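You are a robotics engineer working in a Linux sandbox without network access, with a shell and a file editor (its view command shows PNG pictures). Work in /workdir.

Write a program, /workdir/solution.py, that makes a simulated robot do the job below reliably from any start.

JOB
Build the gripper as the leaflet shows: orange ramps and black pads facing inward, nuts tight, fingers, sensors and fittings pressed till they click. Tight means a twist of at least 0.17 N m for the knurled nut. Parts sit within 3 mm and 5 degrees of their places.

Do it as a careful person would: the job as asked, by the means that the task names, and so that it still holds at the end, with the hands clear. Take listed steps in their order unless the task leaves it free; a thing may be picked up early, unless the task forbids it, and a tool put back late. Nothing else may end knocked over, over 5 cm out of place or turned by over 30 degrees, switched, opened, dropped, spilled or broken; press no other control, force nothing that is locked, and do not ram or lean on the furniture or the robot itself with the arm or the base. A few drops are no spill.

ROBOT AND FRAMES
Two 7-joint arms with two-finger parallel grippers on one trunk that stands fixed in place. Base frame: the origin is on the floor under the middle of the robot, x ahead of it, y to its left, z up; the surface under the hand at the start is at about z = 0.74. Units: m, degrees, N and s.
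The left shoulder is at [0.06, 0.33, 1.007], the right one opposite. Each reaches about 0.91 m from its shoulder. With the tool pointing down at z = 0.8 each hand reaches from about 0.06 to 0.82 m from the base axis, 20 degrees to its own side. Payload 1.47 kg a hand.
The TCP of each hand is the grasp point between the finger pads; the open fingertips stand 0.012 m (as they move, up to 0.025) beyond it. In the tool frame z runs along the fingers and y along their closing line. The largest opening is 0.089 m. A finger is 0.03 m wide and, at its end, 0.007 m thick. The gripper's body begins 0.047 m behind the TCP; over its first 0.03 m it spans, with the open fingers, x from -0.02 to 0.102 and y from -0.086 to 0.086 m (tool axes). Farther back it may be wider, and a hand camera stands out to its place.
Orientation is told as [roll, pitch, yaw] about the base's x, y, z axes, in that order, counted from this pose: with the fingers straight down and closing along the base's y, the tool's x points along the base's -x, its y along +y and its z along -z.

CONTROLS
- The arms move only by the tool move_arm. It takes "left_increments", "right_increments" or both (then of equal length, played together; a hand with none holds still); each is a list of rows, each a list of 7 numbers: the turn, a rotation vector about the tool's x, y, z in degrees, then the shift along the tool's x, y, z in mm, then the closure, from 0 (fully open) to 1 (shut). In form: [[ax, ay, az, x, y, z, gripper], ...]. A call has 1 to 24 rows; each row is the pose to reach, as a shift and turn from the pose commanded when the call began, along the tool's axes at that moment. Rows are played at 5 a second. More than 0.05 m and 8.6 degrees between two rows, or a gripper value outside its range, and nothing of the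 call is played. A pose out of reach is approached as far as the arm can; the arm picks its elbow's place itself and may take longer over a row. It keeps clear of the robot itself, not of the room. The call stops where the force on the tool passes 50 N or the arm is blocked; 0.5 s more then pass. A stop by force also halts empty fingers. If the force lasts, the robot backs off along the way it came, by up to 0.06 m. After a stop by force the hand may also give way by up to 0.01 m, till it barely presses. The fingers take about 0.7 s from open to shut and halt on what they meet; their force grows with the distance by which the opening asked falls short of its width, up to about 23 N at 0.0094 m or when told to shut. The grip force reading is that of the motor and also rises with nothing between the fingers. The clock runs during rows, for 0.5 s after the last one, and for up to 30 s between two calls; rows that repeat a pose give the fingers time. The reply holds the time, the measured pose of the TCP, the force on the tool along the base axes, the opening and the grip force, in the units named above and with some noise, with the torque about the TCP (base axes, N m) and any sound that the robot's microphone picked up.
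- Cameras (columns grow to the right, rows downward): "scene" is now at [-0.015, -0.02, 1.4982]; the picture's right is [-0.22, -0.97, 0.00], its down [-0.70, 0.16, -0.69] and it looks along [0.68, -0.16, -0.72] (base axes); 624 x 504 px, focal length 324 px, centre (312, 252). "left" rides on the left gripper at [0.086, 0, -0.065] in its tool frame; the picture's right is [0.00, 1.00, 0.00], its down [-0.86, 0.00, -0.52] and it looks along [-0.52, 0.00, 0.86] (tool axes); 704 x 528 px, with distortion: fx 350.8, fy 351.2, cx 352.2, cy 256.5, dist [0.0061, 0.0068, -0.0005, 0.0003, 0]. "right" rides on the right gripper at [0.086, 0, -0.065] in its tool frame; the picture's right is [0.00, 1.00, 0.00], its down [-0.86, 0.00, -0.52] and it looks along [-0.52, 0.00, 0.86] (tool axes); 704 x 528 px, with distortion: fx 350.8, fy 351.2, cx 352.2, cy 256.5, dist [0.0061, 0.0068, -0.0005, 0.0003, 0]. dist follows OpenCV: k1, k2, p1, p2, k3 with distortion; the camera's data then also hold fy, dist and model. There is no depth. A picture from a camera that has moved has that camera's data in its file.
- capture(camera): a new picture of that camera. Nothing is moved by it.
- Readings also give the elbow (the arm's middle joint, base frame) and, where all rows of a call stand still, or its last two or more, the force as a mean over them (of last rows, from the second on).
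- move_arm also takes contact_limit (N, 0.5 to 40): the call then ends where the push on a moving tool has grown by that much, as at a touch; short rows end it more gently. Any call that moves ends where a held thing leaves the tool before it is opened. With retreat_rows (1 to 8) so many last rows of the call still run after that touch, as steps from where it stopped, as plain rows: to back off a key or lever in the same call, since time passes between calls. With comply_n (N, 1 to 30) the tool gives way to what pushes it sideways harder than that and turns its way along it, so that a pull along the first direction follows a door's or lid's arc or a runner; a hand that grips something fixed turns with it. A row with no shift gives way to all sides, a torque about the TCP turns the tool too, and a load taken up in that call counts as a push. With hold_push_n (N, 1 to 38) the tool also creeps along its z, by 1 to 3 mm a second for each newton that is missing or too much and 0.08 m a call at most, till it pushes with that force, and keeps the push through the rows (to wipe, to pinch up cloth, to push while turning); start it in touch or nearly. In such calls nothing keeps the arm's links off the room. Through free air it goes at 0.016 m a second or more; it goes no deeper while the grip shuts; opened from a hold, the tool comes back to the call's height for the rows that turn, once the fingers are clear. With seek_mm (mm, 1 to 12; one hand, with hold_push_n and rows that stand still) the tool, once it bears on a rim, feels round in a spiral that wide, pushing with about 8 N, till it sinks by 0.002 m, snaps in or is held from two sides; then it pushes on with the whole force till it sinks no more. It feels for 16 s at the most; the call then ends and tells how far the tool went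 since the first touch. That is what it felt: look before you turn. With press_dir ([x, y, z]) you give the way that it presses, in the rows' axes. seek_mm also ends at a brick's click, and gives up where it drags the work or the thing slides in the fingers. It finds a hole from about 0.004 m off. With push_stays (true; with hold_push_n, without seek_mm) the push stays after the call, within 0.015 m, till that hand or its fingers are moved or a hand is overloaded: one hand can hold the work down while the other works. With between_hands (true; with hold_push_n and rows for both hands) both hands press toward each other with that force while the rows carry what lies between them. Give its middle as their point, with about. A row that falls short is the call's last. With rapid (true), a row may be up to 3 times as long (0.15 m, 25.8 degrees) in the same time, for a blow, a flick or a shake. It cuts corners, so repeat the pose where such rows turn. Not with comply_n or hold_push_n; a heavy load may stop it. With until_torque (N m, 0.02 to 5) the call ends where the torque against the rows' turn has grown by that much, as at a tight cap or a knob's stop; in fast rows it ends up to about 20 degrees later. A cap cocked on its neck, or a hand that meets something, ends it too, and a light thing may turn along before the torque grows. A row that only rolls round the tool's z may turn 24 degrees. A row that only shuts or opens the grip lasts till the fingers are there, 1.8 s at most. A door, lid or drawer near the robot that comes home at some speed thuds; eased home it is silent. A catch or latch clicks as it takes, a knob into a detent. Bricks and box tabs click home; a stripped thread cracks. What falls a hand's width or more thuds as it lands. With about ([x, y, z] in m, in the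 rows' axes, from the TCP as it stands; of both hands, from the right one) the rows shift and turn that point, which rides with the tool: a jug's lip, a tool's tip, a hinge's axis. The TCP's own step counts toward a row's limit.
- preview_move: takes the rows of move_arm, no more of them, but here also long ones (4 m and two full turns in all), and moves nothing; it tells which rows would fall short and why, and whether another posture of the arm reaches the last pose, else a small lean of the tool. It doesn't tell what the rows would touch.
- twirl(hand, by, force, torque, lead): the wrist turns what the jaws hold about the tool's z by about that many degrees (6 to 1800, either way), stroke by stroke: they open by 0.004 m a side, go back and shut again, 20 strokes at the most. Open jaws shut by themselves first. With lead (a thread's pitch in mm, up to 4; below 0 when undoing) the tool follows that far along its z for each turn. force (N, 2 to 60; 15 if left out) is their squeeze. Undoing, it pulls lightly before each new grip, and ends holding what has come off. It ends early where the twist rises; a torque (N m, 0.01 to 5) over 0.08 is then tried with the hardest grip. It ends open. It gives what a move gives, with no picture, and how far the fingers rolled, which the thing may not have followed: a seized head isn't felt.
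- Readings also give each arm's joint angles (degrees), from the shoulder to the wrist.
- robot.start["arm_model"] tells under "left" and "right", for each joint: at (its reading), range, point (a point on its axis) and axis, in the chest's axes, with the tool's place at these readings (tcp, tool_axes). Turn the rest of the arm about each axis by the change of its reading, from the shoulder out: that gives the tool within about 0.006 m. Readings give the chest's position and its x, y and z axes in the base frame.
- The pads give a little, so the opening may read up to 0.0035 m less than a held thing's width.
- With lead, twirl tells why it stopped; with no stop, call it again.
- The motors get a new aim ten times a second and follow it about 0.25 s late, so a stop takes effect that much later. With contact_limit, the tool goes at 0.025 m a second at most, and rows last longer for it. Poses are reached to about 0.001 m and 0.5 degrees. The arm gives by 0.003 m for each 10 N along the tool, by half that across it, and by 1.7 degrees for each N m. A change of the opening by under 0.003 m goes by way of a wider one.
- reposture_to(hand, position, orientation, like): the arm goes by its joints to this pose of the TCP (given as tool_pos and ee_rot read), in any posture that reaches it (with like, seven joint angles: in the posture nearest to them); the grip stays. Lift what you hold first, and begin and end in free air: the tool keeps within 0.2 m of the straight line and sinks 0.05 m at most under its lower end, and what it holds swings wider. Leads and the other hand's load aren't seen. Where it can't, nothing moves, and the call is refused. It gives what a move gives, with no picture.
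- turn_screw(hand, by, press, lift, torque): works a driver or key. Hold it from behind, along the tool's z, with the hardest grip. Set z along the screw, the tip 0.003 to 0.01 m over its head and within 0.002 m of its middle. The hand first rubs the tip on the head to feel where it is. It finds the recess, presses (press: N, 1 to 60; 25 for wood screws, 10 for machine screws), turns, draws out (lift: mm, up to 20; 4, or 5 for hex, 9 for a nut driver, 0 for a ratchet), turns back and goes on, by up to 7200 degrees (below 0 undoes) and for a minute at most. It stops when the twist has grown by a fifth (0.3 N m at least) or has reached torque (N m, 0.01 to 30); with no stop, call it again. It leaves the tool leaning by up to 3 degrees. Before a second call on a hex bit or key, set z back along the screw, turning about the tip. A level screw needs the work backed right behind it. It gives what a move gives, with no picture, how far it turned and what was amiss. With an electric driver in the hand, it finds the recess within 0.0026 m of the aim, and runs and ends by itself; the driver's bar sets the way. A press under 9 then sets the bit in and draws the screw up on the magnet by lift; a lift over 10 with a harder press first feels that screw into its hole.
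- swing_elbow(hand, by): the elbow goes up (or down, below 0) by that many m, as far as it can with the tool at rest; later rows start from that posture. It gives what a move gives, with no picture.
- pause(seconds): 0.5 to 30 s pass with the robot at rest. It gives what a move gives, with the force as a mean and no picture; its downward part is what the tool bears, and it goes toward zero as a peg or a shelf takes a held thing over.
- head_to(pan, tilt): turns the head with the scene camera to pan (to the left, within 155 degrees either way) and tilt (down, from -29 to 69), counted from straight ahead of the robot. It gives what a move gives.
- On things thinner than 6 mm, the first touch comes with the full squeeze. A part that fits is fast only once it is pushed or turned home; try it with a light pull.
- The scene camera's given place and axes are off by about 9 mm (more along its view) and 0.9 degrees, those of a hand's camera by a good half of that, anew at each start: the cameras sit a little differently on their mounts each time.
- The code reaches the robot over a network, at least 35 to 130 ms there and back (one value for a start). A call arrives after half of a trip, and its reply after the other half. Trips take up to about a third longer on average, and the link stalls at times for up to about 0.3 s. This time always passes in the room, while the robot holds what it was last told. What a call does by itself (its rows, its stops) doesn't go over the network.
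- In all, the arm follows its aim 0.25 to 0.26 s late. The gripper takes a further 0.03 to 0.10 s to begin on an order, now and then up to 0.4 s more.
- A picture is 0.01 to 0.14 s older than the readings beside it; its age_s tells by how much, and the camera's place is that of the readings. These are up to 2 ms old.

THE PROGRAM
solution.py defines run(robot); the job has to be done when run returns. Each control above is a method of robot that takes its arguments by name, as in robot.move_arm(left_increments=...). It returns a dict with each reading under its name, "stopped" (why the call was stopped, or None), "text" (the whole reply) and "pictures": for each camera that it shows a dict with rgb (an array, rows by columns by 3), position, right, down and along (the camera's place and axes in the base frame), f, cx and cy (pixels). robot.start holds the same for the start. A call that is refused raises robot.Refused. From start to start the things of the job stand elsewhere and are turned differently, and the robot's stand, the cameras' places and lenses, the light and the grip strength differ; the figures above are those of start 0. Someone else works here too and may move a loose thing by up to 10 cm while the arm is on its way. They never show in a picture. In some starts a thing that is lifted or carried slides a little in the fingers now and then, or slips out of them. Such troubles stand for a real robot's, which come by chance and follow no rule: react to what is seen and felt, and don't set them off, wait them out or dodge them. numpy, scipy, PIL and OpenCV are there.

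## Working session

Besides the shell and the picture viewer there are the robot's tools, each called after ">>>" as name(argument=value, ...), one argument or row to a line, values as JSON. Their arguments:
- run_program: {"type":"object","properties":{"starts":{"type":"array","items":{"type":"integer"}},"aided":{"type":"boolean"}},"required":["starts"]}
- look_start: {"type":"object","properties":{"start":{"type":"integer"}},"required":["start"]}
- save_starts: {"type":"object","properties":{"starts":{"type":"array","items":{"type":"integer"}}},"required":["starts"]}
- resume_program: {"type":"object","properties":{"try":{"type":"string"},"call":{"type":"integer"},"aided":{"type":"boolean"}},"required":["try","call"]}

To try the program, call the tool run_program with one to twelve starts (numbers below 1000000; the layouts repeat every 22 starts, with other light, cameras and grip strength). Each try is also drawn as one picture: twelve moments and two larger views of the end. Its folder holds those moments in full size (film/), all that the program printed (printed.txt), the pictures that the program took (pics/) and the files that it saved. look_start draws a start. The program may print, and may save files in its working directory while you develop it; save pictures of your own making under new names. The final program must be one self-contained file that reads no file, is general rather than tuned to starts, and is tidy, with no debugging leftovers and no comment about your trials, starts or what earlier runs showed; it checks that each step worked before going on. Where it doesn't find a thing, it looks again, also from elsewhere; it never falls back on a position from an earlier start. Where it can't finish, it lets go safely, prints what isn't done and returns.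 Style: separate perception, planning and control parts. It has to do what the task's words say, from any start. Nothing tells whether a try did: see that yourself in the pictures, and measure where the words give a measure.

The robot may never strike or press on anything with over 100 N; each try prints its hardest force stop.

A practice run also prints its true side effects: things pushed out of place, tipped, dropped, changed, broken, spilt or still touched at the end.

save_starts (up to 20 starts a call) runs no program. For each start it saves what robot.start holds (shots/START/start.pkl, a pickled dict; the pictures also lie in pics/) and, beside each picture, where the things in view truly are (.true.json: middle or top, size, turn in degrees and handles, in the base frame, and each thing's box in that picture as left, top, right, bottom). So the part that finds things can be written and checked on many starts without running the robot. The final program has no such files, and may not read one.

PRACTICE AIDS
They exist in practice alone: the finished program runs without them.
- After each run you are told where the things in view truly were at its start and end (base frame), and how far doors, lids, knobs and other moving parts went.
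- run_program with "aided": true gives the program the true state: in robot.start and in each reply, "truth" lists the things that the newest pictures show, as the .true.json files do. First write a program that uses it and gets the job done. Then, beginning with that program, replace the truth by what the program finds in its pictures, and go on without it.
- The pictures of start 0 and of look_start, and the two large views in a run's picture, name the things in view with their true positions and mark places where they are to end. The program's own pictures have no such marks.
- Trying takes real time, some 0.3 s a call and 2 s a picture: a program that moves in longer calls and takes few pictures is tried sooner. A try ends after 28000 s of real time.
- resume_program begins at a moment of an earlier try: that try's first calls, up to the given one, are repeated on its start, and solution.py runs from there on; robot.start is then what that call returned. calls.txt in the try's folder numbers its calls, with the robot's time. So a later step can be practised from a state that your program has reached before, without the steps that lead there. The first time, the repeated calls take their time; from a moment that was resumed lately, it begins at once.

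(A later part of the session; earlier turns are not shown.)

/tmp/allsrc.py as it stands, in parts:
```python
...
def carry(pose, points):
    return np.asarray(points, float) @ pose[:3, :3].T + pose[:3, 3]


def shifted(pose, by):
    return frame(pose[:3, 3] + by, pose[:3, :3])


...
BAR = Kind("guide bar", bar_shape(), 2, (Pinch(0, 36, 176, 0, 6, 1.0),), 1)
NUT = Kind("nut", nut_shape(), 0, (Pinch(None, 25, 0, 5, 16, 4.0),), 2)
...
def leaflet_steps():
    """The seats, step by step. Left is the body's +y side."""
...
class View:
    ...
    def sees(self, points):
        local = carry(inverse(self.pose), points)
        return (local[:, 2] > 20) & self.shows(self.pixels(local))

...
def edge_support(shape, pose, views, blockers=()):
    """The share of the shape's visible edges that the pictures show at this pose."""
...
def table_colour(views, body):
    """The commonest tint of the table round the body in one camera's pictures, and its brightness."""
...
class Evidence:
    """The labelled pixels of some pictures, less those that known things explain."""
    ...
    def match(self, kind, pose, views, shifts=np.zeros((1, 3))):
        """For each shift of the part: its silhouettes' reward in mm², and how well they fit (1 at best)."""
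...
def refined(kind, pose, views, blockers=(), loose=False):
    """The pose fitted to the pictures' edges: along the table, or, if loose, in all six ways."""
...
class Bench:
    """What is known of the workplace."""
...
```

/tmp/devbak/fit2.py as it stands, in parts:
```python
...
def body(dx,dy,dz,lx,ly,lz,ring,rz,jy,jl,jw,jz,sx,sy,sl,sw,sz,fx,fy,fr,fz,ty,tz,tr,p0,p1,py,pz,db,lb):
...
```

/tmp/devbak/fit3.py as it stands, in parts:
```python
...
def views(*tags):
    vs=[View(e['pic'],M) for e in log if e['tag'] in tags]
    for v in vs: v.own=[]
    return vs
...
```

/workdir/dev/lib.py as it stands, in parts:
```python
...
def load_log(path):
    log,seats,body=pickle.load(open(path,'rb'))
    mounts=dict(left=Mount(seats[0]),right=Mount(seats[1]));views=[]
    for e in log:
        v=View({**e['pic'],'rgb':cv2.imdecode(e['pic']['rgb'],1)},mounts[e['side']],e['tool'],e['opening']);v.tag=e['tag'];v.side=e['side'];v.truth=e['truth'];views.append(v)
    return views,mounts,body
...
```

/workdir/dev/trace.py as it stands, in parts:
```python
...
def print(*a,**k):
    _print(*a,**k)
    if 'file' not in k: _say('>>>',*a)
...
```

```bash
cd /workdir && cat src/i_control.py
```

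```text
# ======================================================================================================================
# Control
# ======================================================================================================================

ROWS_PER_CALL, ARRIVAL_SCATTER = 22, 0.55
HOME_JOINTS = [-125, 22, 103, 118, -23, 69, -22]


class Trouble(Exception):
    """A step didn't work out; the job may try it again."""


def nearest_on(poses, pose):
    """The pose on a path that lies nearest to another."""
    line = [blend(a, b, share) for a, b in zip(poses, poses[1:]) for share in np.linspace(0, 1, 16)]
    return min(line, key=lambda other: np.linalg.norm(other[:3, 3] - pose[:3, 3]))


class Rig:
    """The robot with its latest readings."""

    def __init__(self, robot):
        self.robot, self.readings, self.sounds = robot, robot.start, []
        self.arms = [Arm(self, side) for side in ("left", "right")]

    def call(self, name, **arguments):
        try:
            self.readings = getattr(self.robot, name)(**arguments)
        except self.robot.Refused as refusal:
            raise Trouble(f"{name} was refused: {refusal}") from None
        self.sounds += re.findall(r"snap|click|pop|crack|thud", str(self.readings.get("heard", "")))
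        return self.readings

    @property
    def latched(self):
        """Whether the last latch that was heard took hold."""
        return [sound for sound in self.sounds if sound in ("snap", "click", "pop")][-1:] in (["snap"], ["click"])


class Arm:
    """One arm. Rows count from the commanded pose, which is followed here as `aim`, with a variance of `doubt`."""

    def __init__(self, rig, side):
        self.rig, self.side = rig, side
        start = rig.robot.start
        shoulder = np.asarray(start["chest position"]) + start["arm_model"][side]["point"][0] @ np.asarray(start["chest axes"])
        self.reach = Reach(side, 1000 * shoulder)
        self.closure = 0.0
        self.take_aim()
        self.mount = Mount(inverse(self.pose) @ stated_pose(self.picture()))

    def reading(self, name):
        return np.asarray(self.rig.readings[f"{self.side}_{name}"], float)

    @property
    def pose(self):
        return frame(1000 * self.reading("tool_pos"), Rotation.from_euler("xyz", self.reading("ee_rot"), degrees=True).as_matrix() @ DOWN)

    @property
    def opening(self):
        return 1000 * float(self.reading("grip_width"))

    @property
    def roll(self):
        return float(self.reading("joint angles")[6])

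    def rows(self, poses):
        rows, last = [], np.zeros(3)
        for step in (inverse(self.aim) @ pose for pose in poses):
            short = turn_vector(step[:3, :3])
            last = min(short, short - 360 * unit(short), key=lambda way: np.linalg.norm(way - last))
            rows.append(np.r_[last, step[:3, 3], self.closure].tolist())
        return {f"{self.side}_increments": rows}

    def play(self, poses, **options):
        """Plays poses that lie a row apart. Returns whether a touch, as asked by contact_limit, ended them."""
        for first in range(0, len(poses), ROWS_PER_CALL):
            batch, began = poses[first:first + ROWS_PER_CALL], self.aim
            reply = self.rig.call("move_arm", **self.rows(batch), **options)
            if "on the row's line" in (reply["stopped"] or ""):
                self.aim = nearest_on([began] + batch, self.pose)
                self.doubt = self.doubt + (2 * unit(batch[-1][:3, 3] - began[:3, 3])) ** 2
                return True
            if reply["stopped"] or "out of reach" in reply["text"]:
                self.take_aim()
                raise Trouble(f"the {self.side} hand was held up: {reply['stopped'] or 'out of reach'}")
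            self.aim = batch[-1]
        return False

    def take_aim(self):
        """Starts anew from the measured pose, after a call that left the commanded one unknown."""
        self.aim, self.doubt = self.pose, np.full(3, 1.0)

    def through(self, waypoints, step=40.0):
        poses, roll = [self.aim], self.roll
        for waypoint in waypoints:
            poses += self.reach.between(poses[-1], waypoint, step, roll)
            roll = None
        return poses[1:]

    def go(self, waypoints, step=40.0):
        """Moves through free air and comes to rest."""
        self.play(self.through(waypoints, step) + [waypoints[-1]] * 2)
        miss = self.pose[:3, 3] - self.aim[:3, 3]
        doubt = self.doubt + 0.005 + np.where(np.abs(miss) > 2.2, miss ** 2, 0)
        share = doubt / (doubt + ARRIVAL_SCATTER ** 2)
        self.aim, self.doubt = frame(self.aim[:3, 3] + share * miss, blend(self.aim, self.pose, share[:2].mean())[:3, :3]), (1 - share) * doubt

    def feel(self, waypoints, limit):
        """Moves slowly till it is there or the push has grown by the limit, and then stops pushing. Returns the way left."""
        began, poses = self.aim, self.through(waypoints, 4.0)
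        if not self.play(poses + poses[-1:] * 2, contact_limit=limit):
            reached = nearest_on([began] + poses, self.pose)
            if gap_between(reached, self.aim)[0] > 2:
                self.play([reached] * 3)
        return gap_between(self.pose, waypoints[-1])[0]

    def grip(self):
        self.closure = 1.0
        self.play([self.aim] * 4)
        return self.opening

    def let_go(self, opening):
        self.set_opening(opening)
        self.play([self.aim] * 4)

    @property
    def holds(self):
        return self.closure == 1.0 and self.opening > 3

    def seek(self, force, width):
        """Pushes down and feels round for an opening."""
        try:
            self.rig.call("move_arm", **self.rows([self.aim] * 4), hold_push_n=force, seek_mm=width,
                          press_dir=(-Z @ self.aim[:3, :3]).tolist())
        finally:
            self.take_aim()

    def twirl(self, degrees, torque, lead):
        """Turns what is between the fingers. Returns how far they rolled, and whether the twist rose to the torque."""
        try:
            reply = self.rig.call("twirl", hand=self.side, by=degrees, force=15, torque=torque, lead=lead)
        finally:
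            self.take_aim()
            self.set_opening(self.opening)
        return reply.get("fingers rolled", 0.0), "torque asked" in (reply["stopped"] or "")

    @property
    def home(self):
        return frame((450, -560 * self.reach.sign, 980), attitude(-170 * self.reach.sign))

    @property
    def parked(self):
        return gap_between(self.pose, self.home)[0] < 15

    @property
    def cramped(self):
        """Whether the shoulder has folded over or a joint nears the end of its range."""
        joints = self.reading("joint angles")
        return joints[1] < 3 or np.abs(joints[[0, 2, 4]]).max() > 150

    def shortfall(self, waypoints):
        """The number of the first of these poses that the arm would fall short of; None if it reaches them all."""
        poses, ends = [self.aim], []
        for number, waypoint in enumerate(waypoints):
            steps = self.reach.between(poses[-1], waypoint, 1000, None if number else self.roll, 120)
            poses, ends = poses + steps, ends + [number] * len(steps)
        try:
            row = re.search(r"fall short: rows? (\d+)", self.rig.robot.preview_move(**self.rows(poses[1:]))["text"])
        except self.rig.robot.Refused:
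            return None
        return ends[int(row.group(1)) - 1] if row else None

    def park(self):
        """Goes aside, from free air, and takes up a posture with room in every joint."""
        try:
            self.rig.call("reposture_to", hand=self.side, position=(self.home[:3, 3] / 1000).tolist(),
                          orientation=[0, 0, yaw_and_lean(self.home[:3, :3])[0]], like=HOME_JOINTS)
        finally:
            self.take_aim()

    def set_opening(self, opening):
        """Takes effect with the next rows."""
        self.closure = float(np.clip(1 - opening / FULL_OPENING, 0, 1))

    @property
    def asked_opening(self):
        return (1 - self.closure) * FULL_OPENING

    def picture(self):
        return self.rig.robot.capture(camera=self.side)["pictures"][self.side]

    def look(self):
        return View(self.picture(), self.mount, self.pose, self.opening)
```

```bash
cd /workdir && cat src/j_job.py; ls dev; cat dev/trace.py dev/lib.py dev/show.py
```

```text
# ======================================================================================================================
# The job
# ======================================================================================================================

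TABLE_HEIGHT = 740.0
FIRST_LOOKS = (("right", 500, -80, -15), ("left", 500, 120, 15), ("right", 480, -330, -15), ("right", 400, -80, -15))

# Pictures for the right hand, mirrored for the left: the point looked at (from the body), bearing, slant and distance.
SURVEY = (((-110, -130, 0), 0, 15, 290), ((-15, 0, 54), -10, 40, 190), ((-40, -230, 0), -60, 25, 290), ((-15, 0, 54), -90, 5, 180),
          ((70, -130, 0), -170, 20, 270), ((-15, 0, 54), -180, 35, 180), ((-15, 0, 54), -270, 5, 180), ((0, -130, 0), -270, 30, 280))
SEARCH = (((-170, -60, 0), 0, 5, 260), ((-120, -280, 0), -30, 10, 260), ((130, -300, 0), -20, 30, 280), ((140, -80, 0), 0, 25, 250),
          ((0, -80, 10), -260, 45, 200), ((40, -30, 10), -190, 40, 210))

MOVES_PER_SEAT, PLANS_PER_MOVE = 10, 12
PITCH, THREAD, TORQUE = 1.0, 6.2, 0.23  # the nuts' pitch and their way on the studs in mm, and the twist to reach in N m


class Job:
    """Fills the seats in the leaflet's order. After any trouble it clears the hands, looks again and plans anew."""

    def __init__(self, robot):
        self.rig = Rig(robot)
        self.arms = {arm.side: arm for arm in self.rig.arms}
        self.bench = self.planner = self.carried = None
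        self.surveyed, self.done = False, []

    def build(self):
        for arm in self.rig.arms:
            arm.park()
        for seat in itertools.chain(*leaflet_steps()):
            for _ in range(MOVES_PER_SEAT):
                if seat in self.done:
                    break
                try:
                    self.advance(seat)
                except Trouble as trouble:
                    print(f"{seat.name}: {trouble}")
                    self.surveyed = False
                    self.clear_hands()
            if seat not in self.done:
                return

    def advance(self, seat):
        """Makes one move toward filling the seat."""
        if not self.surveyed:
            self.survey(seat)
        for _ in range(PLANS_PER_MOVE):
            move = self.planner.next_move(seat)
            if move is None:
                break
            arm = self.ready(move.reach.side)
            stations = [shifted(move.grasp, HOVER * move.way), move.grasp, shifted(move.release, move.rise * Z), move.release]
            beyond = arm.shortfall(stations)
            if beyond is None:
                self.pick(arm, move)
                self.deliver(arm, move)
                return
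            self.planner.avoid(move.reach, move.grasp if beyond < 2 else move.release, np.inf)
        raise Trouble("there is no way to take such a part")

    # Getting about ----------------------------------------------------------------------------------------------------

    def space(self):
        """For moves among the parts; or, as long as they aren't mapped, well above them and short of the leaflet."""
        if self.surveyed:
            return Space.on(self.bench, self.carried and self.carried.part)
        if not self.bench:
            return Space(TABLE_HEIGHT + 90)
        x, y, z = self.bench.body[:3, 3]
        return Space(z + 90, self.bench.assembly + [(leaflet_shape(x + 165, y - 600, y + 600, z), np.eye(4))])

    def travel(self, arm, goal):
        shapes = [(hand_shape(round(max(arm.opening, arm.asked_opening))), np.eye(4))]
        if self.carried:
            shapes.append((self.carried.part.kind.shape, inverse(self.carried.grip.tool)))
        waypoints = route(arm.reach, self.space(), shapes, arm.aim, goal, arm.roll)
        if waypoints is None:
            raise Trouble(f"the {arm.side} hand has no free way")
        arm.go(waypoints)

    def withdraw(self, arm):
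        """Takes an empty hand up out of the work and parks it."""
        rise = TABLE_HEIGHT + 200 - arm.aim[2, 3]
        if rise > 0:
            first = shifted(arm.aim, min(rise, 40) * Z)
            inward = min(max(arm.reach.stretch(first) - 570, 0), 50) * unit((arm.reach.shoulder - first[:3, 3]) * (1, 1, 0))
            with contextlib.suppress(Trouble):
                arm.go([first, shifted(arm.aim, rise * Z + inward)])
        with contextlib.suppress(Trouble):
            arm.go([shifted(arm.aim, max(arm.home[2, 3] - arm.aim[2, 3], 0) * Z - 30 * X), arm.home])
        arm.park()
        if not arm.parked:
            raise Trouble(f"the {arm.side} arm didn't get out of the way")

    def ready(self, side):
        """That arm, in a good posture and with the other one out of its way."""
        for arm in self.rig.arms:
            if arm.cramped if arm.side == side else not arm.parked:
                self.withdraw(arm)
        return self.arms[side]

    def clear_hands(self):
        """Sets down what is held and parks both arms."""
        for arm in self.rig.arms:
            if arm.holds and self.carried:
                with contextlib.suppress(Trouble):
                    self.put_aside(arm, self.carried)
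            if not arm.parked:
                with contextlib.suppress(Trouble):
                    if arm.closure == 1.0:
                        arm.let_go(max(arm.opening + 8, 12))
                    self.carried = None
                    self.withdraw(arm)

    # Looking ----------------------------------------------------------------------------------------------------------

    def find_body(self):
        for side, x, y, yaw in FIRST_LOOKS:
            arm = self.ready(side)
            self.travel(arm, frame((x, y, TABLE_HEIGHT + 260), attitude(yaw)))
            body, support = find_body(arm.look(), TABLE_HEIGHT)
            if support > 0.45:
                return body
        raise Trouble("the gripper's body isn't in sight")

    def photograph(self, plan):
        views = []
        for side in sorted(self.arms, key=lambda side: self.arms[side].parked):
            arm, mirror = self.ready(side), self.arms[side].reach.sign
            arm.set_opening(FULL_OPENING)
            for point, heading, slant, distance in plan:
                target = self.bench.body[:3, 3] + np.multiply(point, (1, mirror, 1))
                for pose in itertools.islice(viewpoints(arm.reach, self.space(), target, mirror * heading, slant, distance), 1):
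                    try:
                        self.travel(arm, pose)
                        views.append(arm.look())
                    except Trouble:
                        self.withdraw(arm)
        return views

    def survey(self, seat):
        """Maps the bench; the first time, it also finds the body and where the cameras really sit."""
        if not self.planner:
            self.bench = None
            self.bench = Bench(self.find_body())
        views = self.photograph(SURVEY)
        if not self.planner:
            self.bench.body, agreeing = calibrate(views, self.bench.body)
            if len(agreeing) < 2 or min(agreeing.values()) < 3:
                raise Trouble("the pictures of the body don't agree")
            self.planner = Planner(self.bench, [arm.reach for arm in self.rig.arms])
        self.bench.map(views)
        if len(self.bench.loose) < len(self.bench.unfitted()):
            self.bench.map(views + self.photograph(SEARCH))
        if not any(part.kind is seat.kind for part in self.bench.loose):
            raise Trouble("no such part is in sight")
        self.surveyed = True

    def relocate(self, arm, part):
        pose = locate(arm.look(), part, self.bench)
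        if pose is None:
            raise Trouble("the part isn't where it was")
        part.pose = pose

    # Handling ---------------------------------------------------------------------------------------------------------

    def pick(self, arm, move):
        arm.set_opening(move.opening)
        self.travel(arm, shifted(move.grasp, HOVER * move.way))
        self.relocate(arm, move.part)
        if arm.feel([shifted(move.grasp, (HOVER - 12) * move.way), move.grasp], 4) > 2.5:
            self.planner.avoid(move.reach, move.grasp)
            arm.feel([shifted(move.grasp, HOVER * move.way)], 10)
            raise Trouble("the fingers met something on their way to the part")
        try:
            self.relocate(arm, move.part)
            if abs(arm.grip() - move.grip.width) > 3.5:
                self.planner.avoid(move.reach, move.grasp)
                arm.let_go(move.opening)
                raise Trouble("the fingers didn't close on the part")
        except Trouble:
            arm.feel([shifted(move.grasp, HOVER * move.way)], 10)
            raise
        planned, middle = inverse(move.grip.tool), move.part.kind.shape.middle
        error = carry(inverse(arm.pose), move.part.middle) - carry(planned, middle)
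        move.grip = replace(move.grip, tool=inverse(shifted(planned, error * (1, 0, 1))))
        self.carried = move
        if arm.feel([shifted(arm.aim, 3 * Z + 15 * move.way), shifted(arm.aim, HOVER * move.way)], 10) > 5:
            raise Trouble("the part doesn't come free")

    def check_load(self, arm, move):
        """Looks at the part in the hand. Returns whether it has slid, and takes that into the grip."""
        if abs(arm.opening - move.grip.width) > 3.5:
            raise Trouble("the part has slipped from its hold")
        kind, held = move.part.kind, inverse(move.grip.tool)
        seen, support = pose_in_hand(arm.look(), kind, held)
        shift = carry(seen, kind.shape.middle) - carry(held, kind.shape.middle)
        sight = unit(carry(held, kind.shape.middle) - CAMERA)
        slid = np.linalg.norm(np.cross(shift, sight)) > 0.9 or abs(shift @ sight) > 3.5 or gap_between(seen, held)[1] > 3
        if slid and support > 0.5:
            move.grip = replace(move.grip, tool=inverse(seen))
        return slid

    def deliver(self, arm, move):
        self.travel(arm, shifted(move.release, move.rise * Z))
        if self.check_load(arm, move) and move.seat:
            self.put_aside(arm, move)
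        elif move.seat:
            self.fit(arm, move)
        else:
            self.set_down(arm, move)

    def put_aside(self, arm, move):
        """Takes the part in the hand to a free place on the table."""
        clear = max(move.release[2, 3] + move.rise - arm.aim[2, 3], 0) if move.seat else 0
        if clear and np.linalg.norm(arm.aim[:2, 3] - move.release[:2, 3]) < 15:
            arm.feel([shifted(arm.aim, clear * Z)], 15)
        move = self.carried = self.planner.to_table(move, move.seat) or self.planner.to_table(move, None) or replace(move, goal=move.part.pose, seat=None)
        surveyed, self.surveyed = self.surveyed, True
        try:
            self.travel(arm, shifted(move.release, move.rise * Z))
            self.check_load(arm, move)
            self.set_down(arm, move)
        finally:
            self.surveyed = surveyed

    def set_down(self, arm, move):
        arm.feel([shifted(move.release, 15 * Z), shifted(move.release, -6 * Z)], 3)
        if arm.pose[2, 3] - move.release[2, 3] > 6:
            raise Trouble("the place on the table isn't free")
        self.let_go(arm, move, HOVER)
        move.part.pose = settled(move.part.kind, move.goal, self.bench.ground.z)

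    def let_go(self, arm, move, rise):
        arm.let_go(move.opening)
        self.carried = None
        arm.go([shifted(arm.aim, 10 * Z), shifted(arm.aim, rise * Z)], 15)

    def fit(self, arm, move):
        seat = move.seat
        self.rig.sounds.clear()
        self.insert(arm, move, THREAD if seat.fixing == "screw" else 0.0)
        if seat.fixing == "click":
            self.latch(arm, move)
        elif seat.fixing == "screw":
            self.screw_down(arm, move)
        self.let_go(arm, move, 35)
        self.bench.loose.remove(move.part)
        self.check_seat(arm, seat)
        self.bench.filled.append(seat)
        self.done.append(seat)

    def insert(self, arm, move, level):
        """Lowers the part till it rests so far above its seat: gently, then more firmly, then feeling round for the way."""
        def left():
            return arm.pose[2, 3] - move.release[2, 3] - level

        arm.go([shifted(move.release, (move.seat.depth + 4) * Z)], 8)
        for limit in (6, 12):
            arm.feel([shifted(move.release, (level - 1 - limit / 3) * Z)], limit)
            if left() < 1.5:
                return
        for _ in range(2):
            arm.seek(10, 3)
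            arm.feel([shifted(arm.aim, -(left() + 3) * Z)], 8)
            if left() < 1.5:
                return
        self.planner.avoid(move.reach, move.release)
        raise Trouble("the part doesn't go in")

    def latch(self, arm, move):
        """Presses the part till it clicks, or holds against a light pull."""
        for limit in (10, 15, 19):
            if self.rig.latched:
                return
            arm.feel([shifted(arm.aim, -(1 + limit / 2.2) * Z)], limit)
        if not self.rig.latched:
            height = arm.pose[2, 3]
            arm.feel([shifted(arm.aim, 2.5 * Z)], 3)
            if arm.pose[2, 3] > height + 1.2 or "pop" in self.rig.sounds:
                raise Trouble("the part doesn't click home")

    def screw_down(self, arm, move):
        """Turns the nut till the twist has risen twice running."""
        turned, stops = 0.0, 0
        while stops < 2:
            rolled, risen = arm.twirl(90 if stops else 720, TORQUE, PITCH)
            turned, stops = turned + rolled, stops + 1 if risen else 0
            if turned > 360 * (THREAD / PITCH + 4):
                raise Trouble("the nut doesn't tighten")
            if stops < 2:
                arm.go([shifted(move.release, max(THREAD - turned / 360 * PITCH, 0) * Z)])
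        if turned < 360 * (THREAD / PITCH - 1.5):
            raise Trouble("the nut binds before it is down")

    def check_seat(self, arm, seat):
        view = arm.look()
        if not shows_seated([view], seat, self.bench):
            raise Trouble("the part isn't seen in its seat")

    def finish(self):
        self.clear_hands()
        undone = [seat.name for seat in itertools.chain(*leaflet_steps()) if seat.name not in [done.name for done in self.done]]
        print("Not done: " + ", ".join(undone) if undone else "The gripper is built.")


def run(robot):
    job = Job(robot)
    try:
        job.build()
    except Trouble as trouble:
        print(trouble)
    job.finish()
base.py
bodies0.pkl
c7.npy
cal7.pkl
cal7b.pkl
colours.pkl
crops.py
det.py
e1.py
e2.py
e3.py
e4.py
fit1.py
fit2.py
fit3.py
fit4.py
layouts.pkl
lib.py
mk_bench.py
pfit.py
plan.py
rough.py
s1.py
scene_110.pkl
scene_111.pkl
scene_112.pkl
scene_113.pkl
scene_123.pkl
scene_124.pkl
scene_126.pkl
scene_127.pkl
scene_130.pkl
scene_131.pkl
seat7.py
show.py
trace.py
up.py
x.py
x1.py
x2.py
x3.py

import pickle,time,atexit
np.set_printoptions(precision=2,suppress=True,linewidth=220)
_LOG=open('trace.txt','w');_J=[];_PICS=[];_TAG=['']
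def _say(*a):
    t=_J[0].rig.readings['time'] if _J else 0
    print(f'{t:6.1f}',*a,file=_LOG,flush=True)
_print=print
def print(*a,**k):
    _print(*a,**k)
    if 'file' not in k: _say('>>>',*a)
def _wrap(owner,name,after=None,before=None):
    g=globals();f=getattr(owner,name) if owner else g[name]
    def w(*a,**k):
        if before: before(*a,**k)
        r=f(*a,**k)
        if after: after(r,*a,**k)
        return r
    if owner: setattr(owner,name,w)
    else: g[name]=w
def _rel(p): return p-_J[0].bench.body[:3,3]
def _picture(self):
    c=self.rig.robot.capture(camera=self.side);p=c['pictures'][self.side]
    _PICS.append(dict(tag=_TAG[0],side=self.side,pic={**p,'rgb':cv2.imencode('.png',p['rgb'])[1]},tool=self.pose,opening=self.opening,truth=c.get('truth'),time=c.get('time')))
    return p
Arm.picture=_picture
_wrap(Job,'__init__',after=lambda r,j,*a:_J.append(j))
def _call(r,rig,name,**k):
    side=k.get('hand') or ('left' if 'left_increments' in k else 'right');a=[x for x in getattr(rig,'arms',[]) if x.side==side][0];j=_J[0]
    opts={x:y for x,y in k.items() if x in('contact_limit','seek_mm','by','torque')};ref=''
    extra={x:y for x,y in r.items() if not x.startswith(('left_','right_','text','pict','truth','chest','head','time','stopped','left joints','right joints'))}
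    if name=='move_arm' and 'contact_limit' in k and not j.carried: ref=' rel.aim '+str((a.pose-a.aim)[:3,3])
    if j.carried: ref=' rel.goal '+str((a.pose-j.carried.release)[:3,3])
    if (opts and (r['stopped'] or (j.carried and opts.get('contact_limit')!=10))) or extra or r['stopped'] or name!='move_arm':
        _say(f"     {side[0]} {name} {opts}{ref} F{a.reading('ft_force')} w{a.opening:.1f} g{a.reading('grip_force')} {(r['stopped'] or '').replace('the force on the tool changed by as much as was asked','TOUCH')[:150].split('; the commanded')[0]} {extra or ''}")
_wrap(Rig,'call',after=_call)
def _move(m,P,seat):
    if m is None: return
    _say(f"MOVE {seat.name}: {m.reach.side} {m.part.kind.name} at {_rel(m.part.middle)} up{m.part.pose[2,2]:.2f} w{m.grip.width:.0f}/{m.opening:.0f} lean{angle_between(m.grasp[:3,2],-Z):.0f} u{inverse(m.grip.tool)[0,3]:.0f} way{m.way} st{m.reach.stretch(m.grasp):.0f}/{m.reach.stretch(m.release):.0f} roll{m.reach.roll(m.grasp):.0f}/{m.reach.roll(m.release):.0f} -> {'seat' if m.seat else _rel(m.goal[:3,3])}")
_wrap(Planner,'next_move',after=_move)
_wrap(Planner,'avoid',after=lambda r,P,reach,pose,*c:_say('  avoid',reach.side,_rel(pose[:3,3]),c))
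def _loc(r,view,part,bench):
    ev=Evidence([view],bench.things(without=part));p=part.pose if r is None else r
    _PICS[-1].update(tag='locate',kind=KINDS.index(part.kind),pose=p)
    _say(f"   locate #{len(_PICS)-1} {'NONE' if r is None else ''} d{(p-part.pose)[:2,3]} a{gap_between(p,part.pose)[1]:.1f} like {likeness(ev,part.kind,p,[view]):.2f} edge {edge_support(part.kind.shape,p,[view],ev.known):.2f} j{_J[0].arms[_PICS[-1]['side']].reading('joint angles').round().astype(int)}")
_wrap(None,'locate',after=_loc)
def _inh(r,view,kind,held):
    sh=carry(r[0],kind.shape.middle)-carry(held,kind.shape.middle);s=unit(carry(held,kind.shape.middle)-CAMERA)
    _PICS[-1].update(tag='held',kind=KINDS.index(kind),pose=view.tool@held)
    _say(f"   held #{len(_PICS)-1} {kind.name} shift{sh} across {np.linalg.norm(np.cross(sh,s)):.2f} along {sh@s:.2f} pitch {gap_between(r[0],held)[1]:.1f} support {r[1]:.2f} j{_J[0].arms[_PICS[-1]['side']].reading('joint angles').round().astype(int)}")
_wrap(None,'pose_in_hand',after=_inh)
def _seat(r,views,seat,bench):
    pose=bench.body@seat.pose;o=[t for t,x in zip(bench.assembly,[None]+bench.filled) if x is not seat]
    _PICS[-1].update(tag='seat',kind=KINDS.index(seat.kind),pose=pose,seat=seat.name)
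    _say(f"   seated #{len(_PICS)-1} {seat.name} {r} edge",[round(float(edge_support(seat.kind.shape,shifted(pose,d*Z),views,o)),2) for d in(0,2,4,7)],f'colour {Evidence(views).match(seat.kind,pose,views)[1][0]:.2f}')
_wrap(None,'shows_seated',after=_seat)
_wrap(Arm,'grip',after=lambda r,a:_say(f"   grip {r:.1f} g{a.reading('grip_force')} F{a.reading('ft_force')}"))
_wrap(Bench,'map',after=lambda r,b,v:_say(f'MAP {len(v)} views (to #{len(_PICS)-1}) body {b.body[:3,3]} {bearing(b.body[:,0]):.2f}: {len(b.loose)}/{len(b.unfitted())}',[(p.kind.name,_rel(p.middle).round().tolist(),round(p.pose[2,2],2)) for p in b.loose if p.pose[2,2]<.99]))
_run=run
def run(robot):
    t=time.time()
    try: _run(robot)
    finally:
        j=_J[0];pickle.dump((_PICS,[a.mount.seat for a in j.rig.arms],j.bench and j.bench.body),open('log.pkl','wb'));_print('real',round(time.time()-t),'cpu',round(time.process_time()))
import glob,pickle,os,sys
_src=''.join(open(f).read() for f in sorted(glob.glob('/workdir/src/*.py')))
open('/tmp/allsrc.py','w').write(_src)
exec(compile(_src,'/tmp/allsrc.py','exec'))
def draw(view,items,scale=3,box_=None,gamma=.8,pad=15):
    lines=[outline(view,s,inverse(view.pose)@p) for s,p in items]
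    allp=np.vstack([l.pixels for l in lines]+[np.zeros((0,2))])
    if box_ is None:
        if not len(allp): allp=np.array([[300,200.],[400,300]])
        c=(allp.min(0)+allp.max(0))/2;h=(allp.max(0)-allp.min(0)).max()/2+pad;box_=(c[0]-h,c[1]-h,c[0]+h,c[1]+h)
    if scale>20: scale=scale/(box_[2]-box_[0])
    M=np.array([[-scale,0,scale*box_[2]],[0,-scale,scale*box_[3]]],float)
    im=cv2.warpAffine(np.ascontiguousarray(view.rgb[...,::-1]),M,(int(round((box_[2]-box_[0])*scale)),int(round((box_[3]-box_[1])*scale))),flags=cv2.INTER_CUBIC)
    im=(255*(im/255.)**gamma).astype('u1')
    for p in allp@M[:,:2].T+M[:,2]: cv2.circle(im,(int(p[0]*16),int(p[1]*16)),16,(255,0,255),-1,cv2.LINE_AA,4)
    return im
def grid(ims,n=4):
    ims=list(ims)
    while len(ims)%n: ims.append(np.zeros_like(ims[0]))
    return np.vstack([np.hstack(ims[i:i+n]) for i in range(0,len(ims),n)])
np.set_printoptions(precision=2,suppress=True,linewidth=160)
def tool_of(r,side): return frame(1000*np.array(r[side+'_tool_pos']),Rotation.from_euler('xyz',r[side+'_ee_rot'],degrees=True).as_matrix()@DOWN)
def start_view(d,side):
    T=tool_of(d,side);p=d['pictures'][side]
    return View(p,Mount(inverse(T)@stated_pose(p)),T,d[side+'_grip_width']*1000)
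def load_log(path):
    log,seats,body=pickle.load(open(path,'rb'))
    mounts=dict(left=Mount(seats[0]),right=Mount(seats[1]));views=[]
    for e in log:
        v=View({**e['pic'],'rgb':cv2.imdecode(e['pic']['rgb'],1)},mounts[e['side']],e['tool'],e['opening']);v.tag=e['tag'];v.side=e['side'];v.truth=e['truth'];views.append(v)
    return views,mounts,body
NAMES={'brass piston':PISTON,'guide bar':BAR,'sliding jaw':JAW,'spacer bush':BUSH,'gripper finger':FINGER,'knurled nut':NUT,'jaw sensor':SENSOR,'blue air fitting':BLUE_FITTING,'red air fitting':RED_FITTING}
def true_parts(views):
    th={}
    for v in views:
        for t in v.truth or []:
            if t['name'] in NAMES:
                c=np.array(t['centre'])*1000
                if not any(n==t['name'] and np.linalg.norm(c-np.array(k))<5 for n,k in th): th[(t['name'],tuple(c))]=t
    out=[]
    for (n,c),t in th.items():
        k=NAMES[n];yaw=t['yaw']+(180 if k in(JAW,FINGER) else 90)
        R=turn(Z,yaw);out.append((k,frame(np.array(c)-R@k.shape.middle,R),t['tilt']))
        if k is not BAR: out[-1][1][2,3]=740
    return out
def dataset(path):
    views,mounts,body=load_log(path)
    B,ok=calibrate(views,find_body(views[0],740)[0]);return views,B
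def load_bench(n):
    B,parts,g,lf,cl=pickle.load(open(f'/workdir/dev/scene_{n}.pkl','rb'))
    G=Ground.__new__(Ground);vars(G).update(g);G.leaflets=[leaflet_shape(p[:,0].min(),p[:,1].min()+25,p[:,1].max()-25,G.z) for p in lf]
    return Bench(B,G,cl,[Part(KINDS[k],p) for k,p in parts])
REACHES=[Reach('left',(60,330,1007)),Reach('right',(60,-330,1007))]
# show.py RUN n n n ... : pictures of the log with the believed pose drawn
exec(open('/workdir/dev/lib.py').read())
ims=[]
for spec in sys.argv[1:]:
    run,ns=spec.split(':')
    path=glob.glob(f'/workdir/runs/{run}/log.pkl')[0];log=pickle.load(open(path,'rb'))[0]
    views,mounts,body=load_log(path)
    for n in ns.split(','):
        e=log[int(n)];v=views[int(n)]
        if 'kind' in e: im=draw(v,[(KINDS[e['kind']].shape,e['pose'])],400,pad=int(os.environ.get('PAD',45)))
        else: im=cv2.resize(v.rgb[::-1,::-1,::-1],(400,400))
        im=cv2.resize(im,(400,400));cv2.putText(im,f"{run[-7:]} #{n} {e['tag']}",(4,16),0,.5,(0,255,255),1);ims.append(im)
cv2.imwrite('/tmp/show.png',grid(ims,min(4,len(ims))))
```

```bash
cd /workdir && ls runs | tail -30 | tr '\n' ' '; cat > dev/seat_eval.py <<'EOF'
exec(open('/workdir/dev/lib.py').read())
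SE=list(itertools.chain(*leaflet_steps()))
res={}
for path in sorted(glob.glob('/workdir/runs/027_start*/log.pkl'))+sorted(glob.glob('/workdir/runs/020_start7/log.pkl')):
    log=pickle.load(open(path,'rb'))[0];views,mounts,body=load_log(path)
    sv=[v for v in views[3:20]]
    for m in mounts.values():
        m.table_tint,m.table_brightness=table_colour([v for v in sv if v.mount is m],body)
    for n,(e,v) in enumerate(zip(log,views)):
        if e['tag']!='seat': continue
        i=[s.name for s in SE].index(e['seat'])
        for j in [i]+[k for k in range(i+1,min(i+3,len(SE)))]:
            seat=SE[j];known=Bench(body,filled=SE[:i+(j>i)]).assembly
            if j>i and seat.kind in (BAR,NUT) and j>i+1: continue
            pose=body@seat.pose
            if not v.sees(carry(pose,seat.kind.shape.middle)[None])[0] and j>i: continue
            ev=Evidence([v],known)
            out=[]
            for d in (0,3,6):
                p=refined(seat.kind,shifted(pose,d*Z),[v],known)
                out.append((edge_support(seat.kind.shape,p,[v],known),np.linalg.norm((p-pose)[:2,3])))
            p=refined(seat.kind,pose,[v],known)
            res.setdefault((seat.kind.name,j==i),[]).append((out[0][0],out[0][1],ev.match(seat.kind,p,[v])[1][0],out[1][0],out[1][1],out[2][0],out[2][1],path[-15:-8],n))
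for k in sorted(res):
    a=np.array([r[:7] for r in res[k]])
    print(k,len(a),'edge',np.percentile(a[:,0],[0,20,50,100]),'shift',np.percentile(a[:,1],[50,100]),'col',np.percentile(a[:,2],[0,50,100]),'| +3',np.percentile(a[:,3],[50,100]),np.percentile(a[:,4],[0,50]), [r[7:] for r in sorted(res[k])[:2]] if k[1] else '')
EOF
python dev/seat_eval.py
```

```text
012_start127 012_start130 012_start131 013_start7 014_start7 015_start7 016_start7 017_start7 018_start7 019_start12 019_start17 019_start3 019_start7 020_start12 020_start7 021_start12 022_start12 023_start12 024_start12 025_start12 026_start12 027_start0 027_start1 027_start2 027_start3 027_start4 027_start5 027_start6 027_start8 028_start4 ('blue fitting', False) 11 edge [0.15 0.18 0.2  0.35] shift [1.   1.54] col [-0.8  -0.8  -0.74] | +3 [0.21 0.35] [0.47 1.08] 
('blue fitting', True) 5 edge [0.82 0.82 0.87 0.93] shift [0.2 0.5] col [0.93 0.96 0.99] | +3 [0.88 0.95] [1.16 2.07] [('_start0', 117), ('_start4', 99)]
('bush', False) 17 edge [0.08 0.1  0.16 0.24] shift [1.46 2.85] col [-0.8  -0.63  0.  ] | +3 [0.15 0.22] [0.21 1.18] 
('bush', True) 14 edge [0.82 0.89 0.91 1.  ] shift [0.45 0.8 ] col [0.93 0.97 0.99] | +3 [0.92 0.96] [1.18 1.51] [('_start8', 34), ('_start6', 55)]
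('finger', False) 19 edge [0.18 0.2  0.24 0.38] shift [0.74 2.9 ] col [-0.94 -0.8  -0.01] | +3 [0.24 0.43] [0.09 0.74] 
('finger', True) 9 edge [0.68 0.72 0.74 0.96] shift [0.58 0.91] col [0. 0. 0.] | +3 [0.69 0.74] [0.67 1.34] [('_start7', 76), ('_start4', 135)]
('guide bar', False) 7 edge [0.21 0.22 0.22 0.31] shift [0.41 1.05] col [-0.8  -0.8  -0.78] | +3 [0.25 0.33] [0.22 0.91] 
('guide bar', True) 7 edge [0.92 0.95 0.96 0.99] shift [0.72 1.17] col [0.98 1.   1.  ] | +3 [0.55 0.65] [0.34 0.55] [('_start5', 63), ('_start4', 84)]
('jaw', False) 16 edge [0.24 0.25 0.3  0.48] shift [0.73 1.86] col [0.07 0.15 0.25] | +3 [0.31 0.48] [0.1  0.96] 
('jaw', True) 14 edge [0.67 0.77 0.82 0.91] shift [0.61 1.06] col [-0.03  0.73  2.03] | +3 [0.75 0.9 ] [0.08 1.43] [('_start5', 26), ('_start3', 26)]
('nut', False) 10 edge [0.09 0.11 0.14 0.26] shift [0.9  2.49] col [-0.78 -0.15  0.  ] | +3 [0.15 0.26] [0.41 0.86] 
('nut', True) 13 edge [0.63 0.75 0.82 0.91] shift [0.25 0.46] col [0.   0.95 1.  ] | +3 [0.91 0.97] [1.76 2.02] [('_start4', 88), ('_start8', 53)]
('piston', True) 8 edge [0.78 0.79 0.81 0.84] shift [0.7  0.77] col [0.88 0.89 0.91] | +3 [0.61 0.73] [0.88 1.72] [('_start8', 22), ('_start7', 22)]
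('red fitting', False) 11 edge [0.17 0.2  0.2  0.3 ] shift [1.13 1.61] col [-0.8 -0.8 -0.8] | +3 [0.19 0.24] [0.06 0.94] 
('red fitting', True) 5 edge [0.8  0.84 0.87 0.94] shift [0.25 0.49] col [0.91 0.96 0.98] | +3 [0.89 0.93] [1.07 2.12] [('_start4', 103), ('_start5', 79)]
('sensor', False) 20 edge [0.05 0.12 0.15 0.38] shift [0.73 2.4 ] col [-0.8  -0.8  -0.79] | +3 [0.13 0.35] [0.08 1.32] 
('sensor', True) 10 edge [0.79 0.8  0.84 0.91] shift [0.85 1.32] col [0.8  0.89 0.95] | +3 [0.84 0.94] [1.05 1.48] [('_start0', 148), ('_start7', 65)]
```

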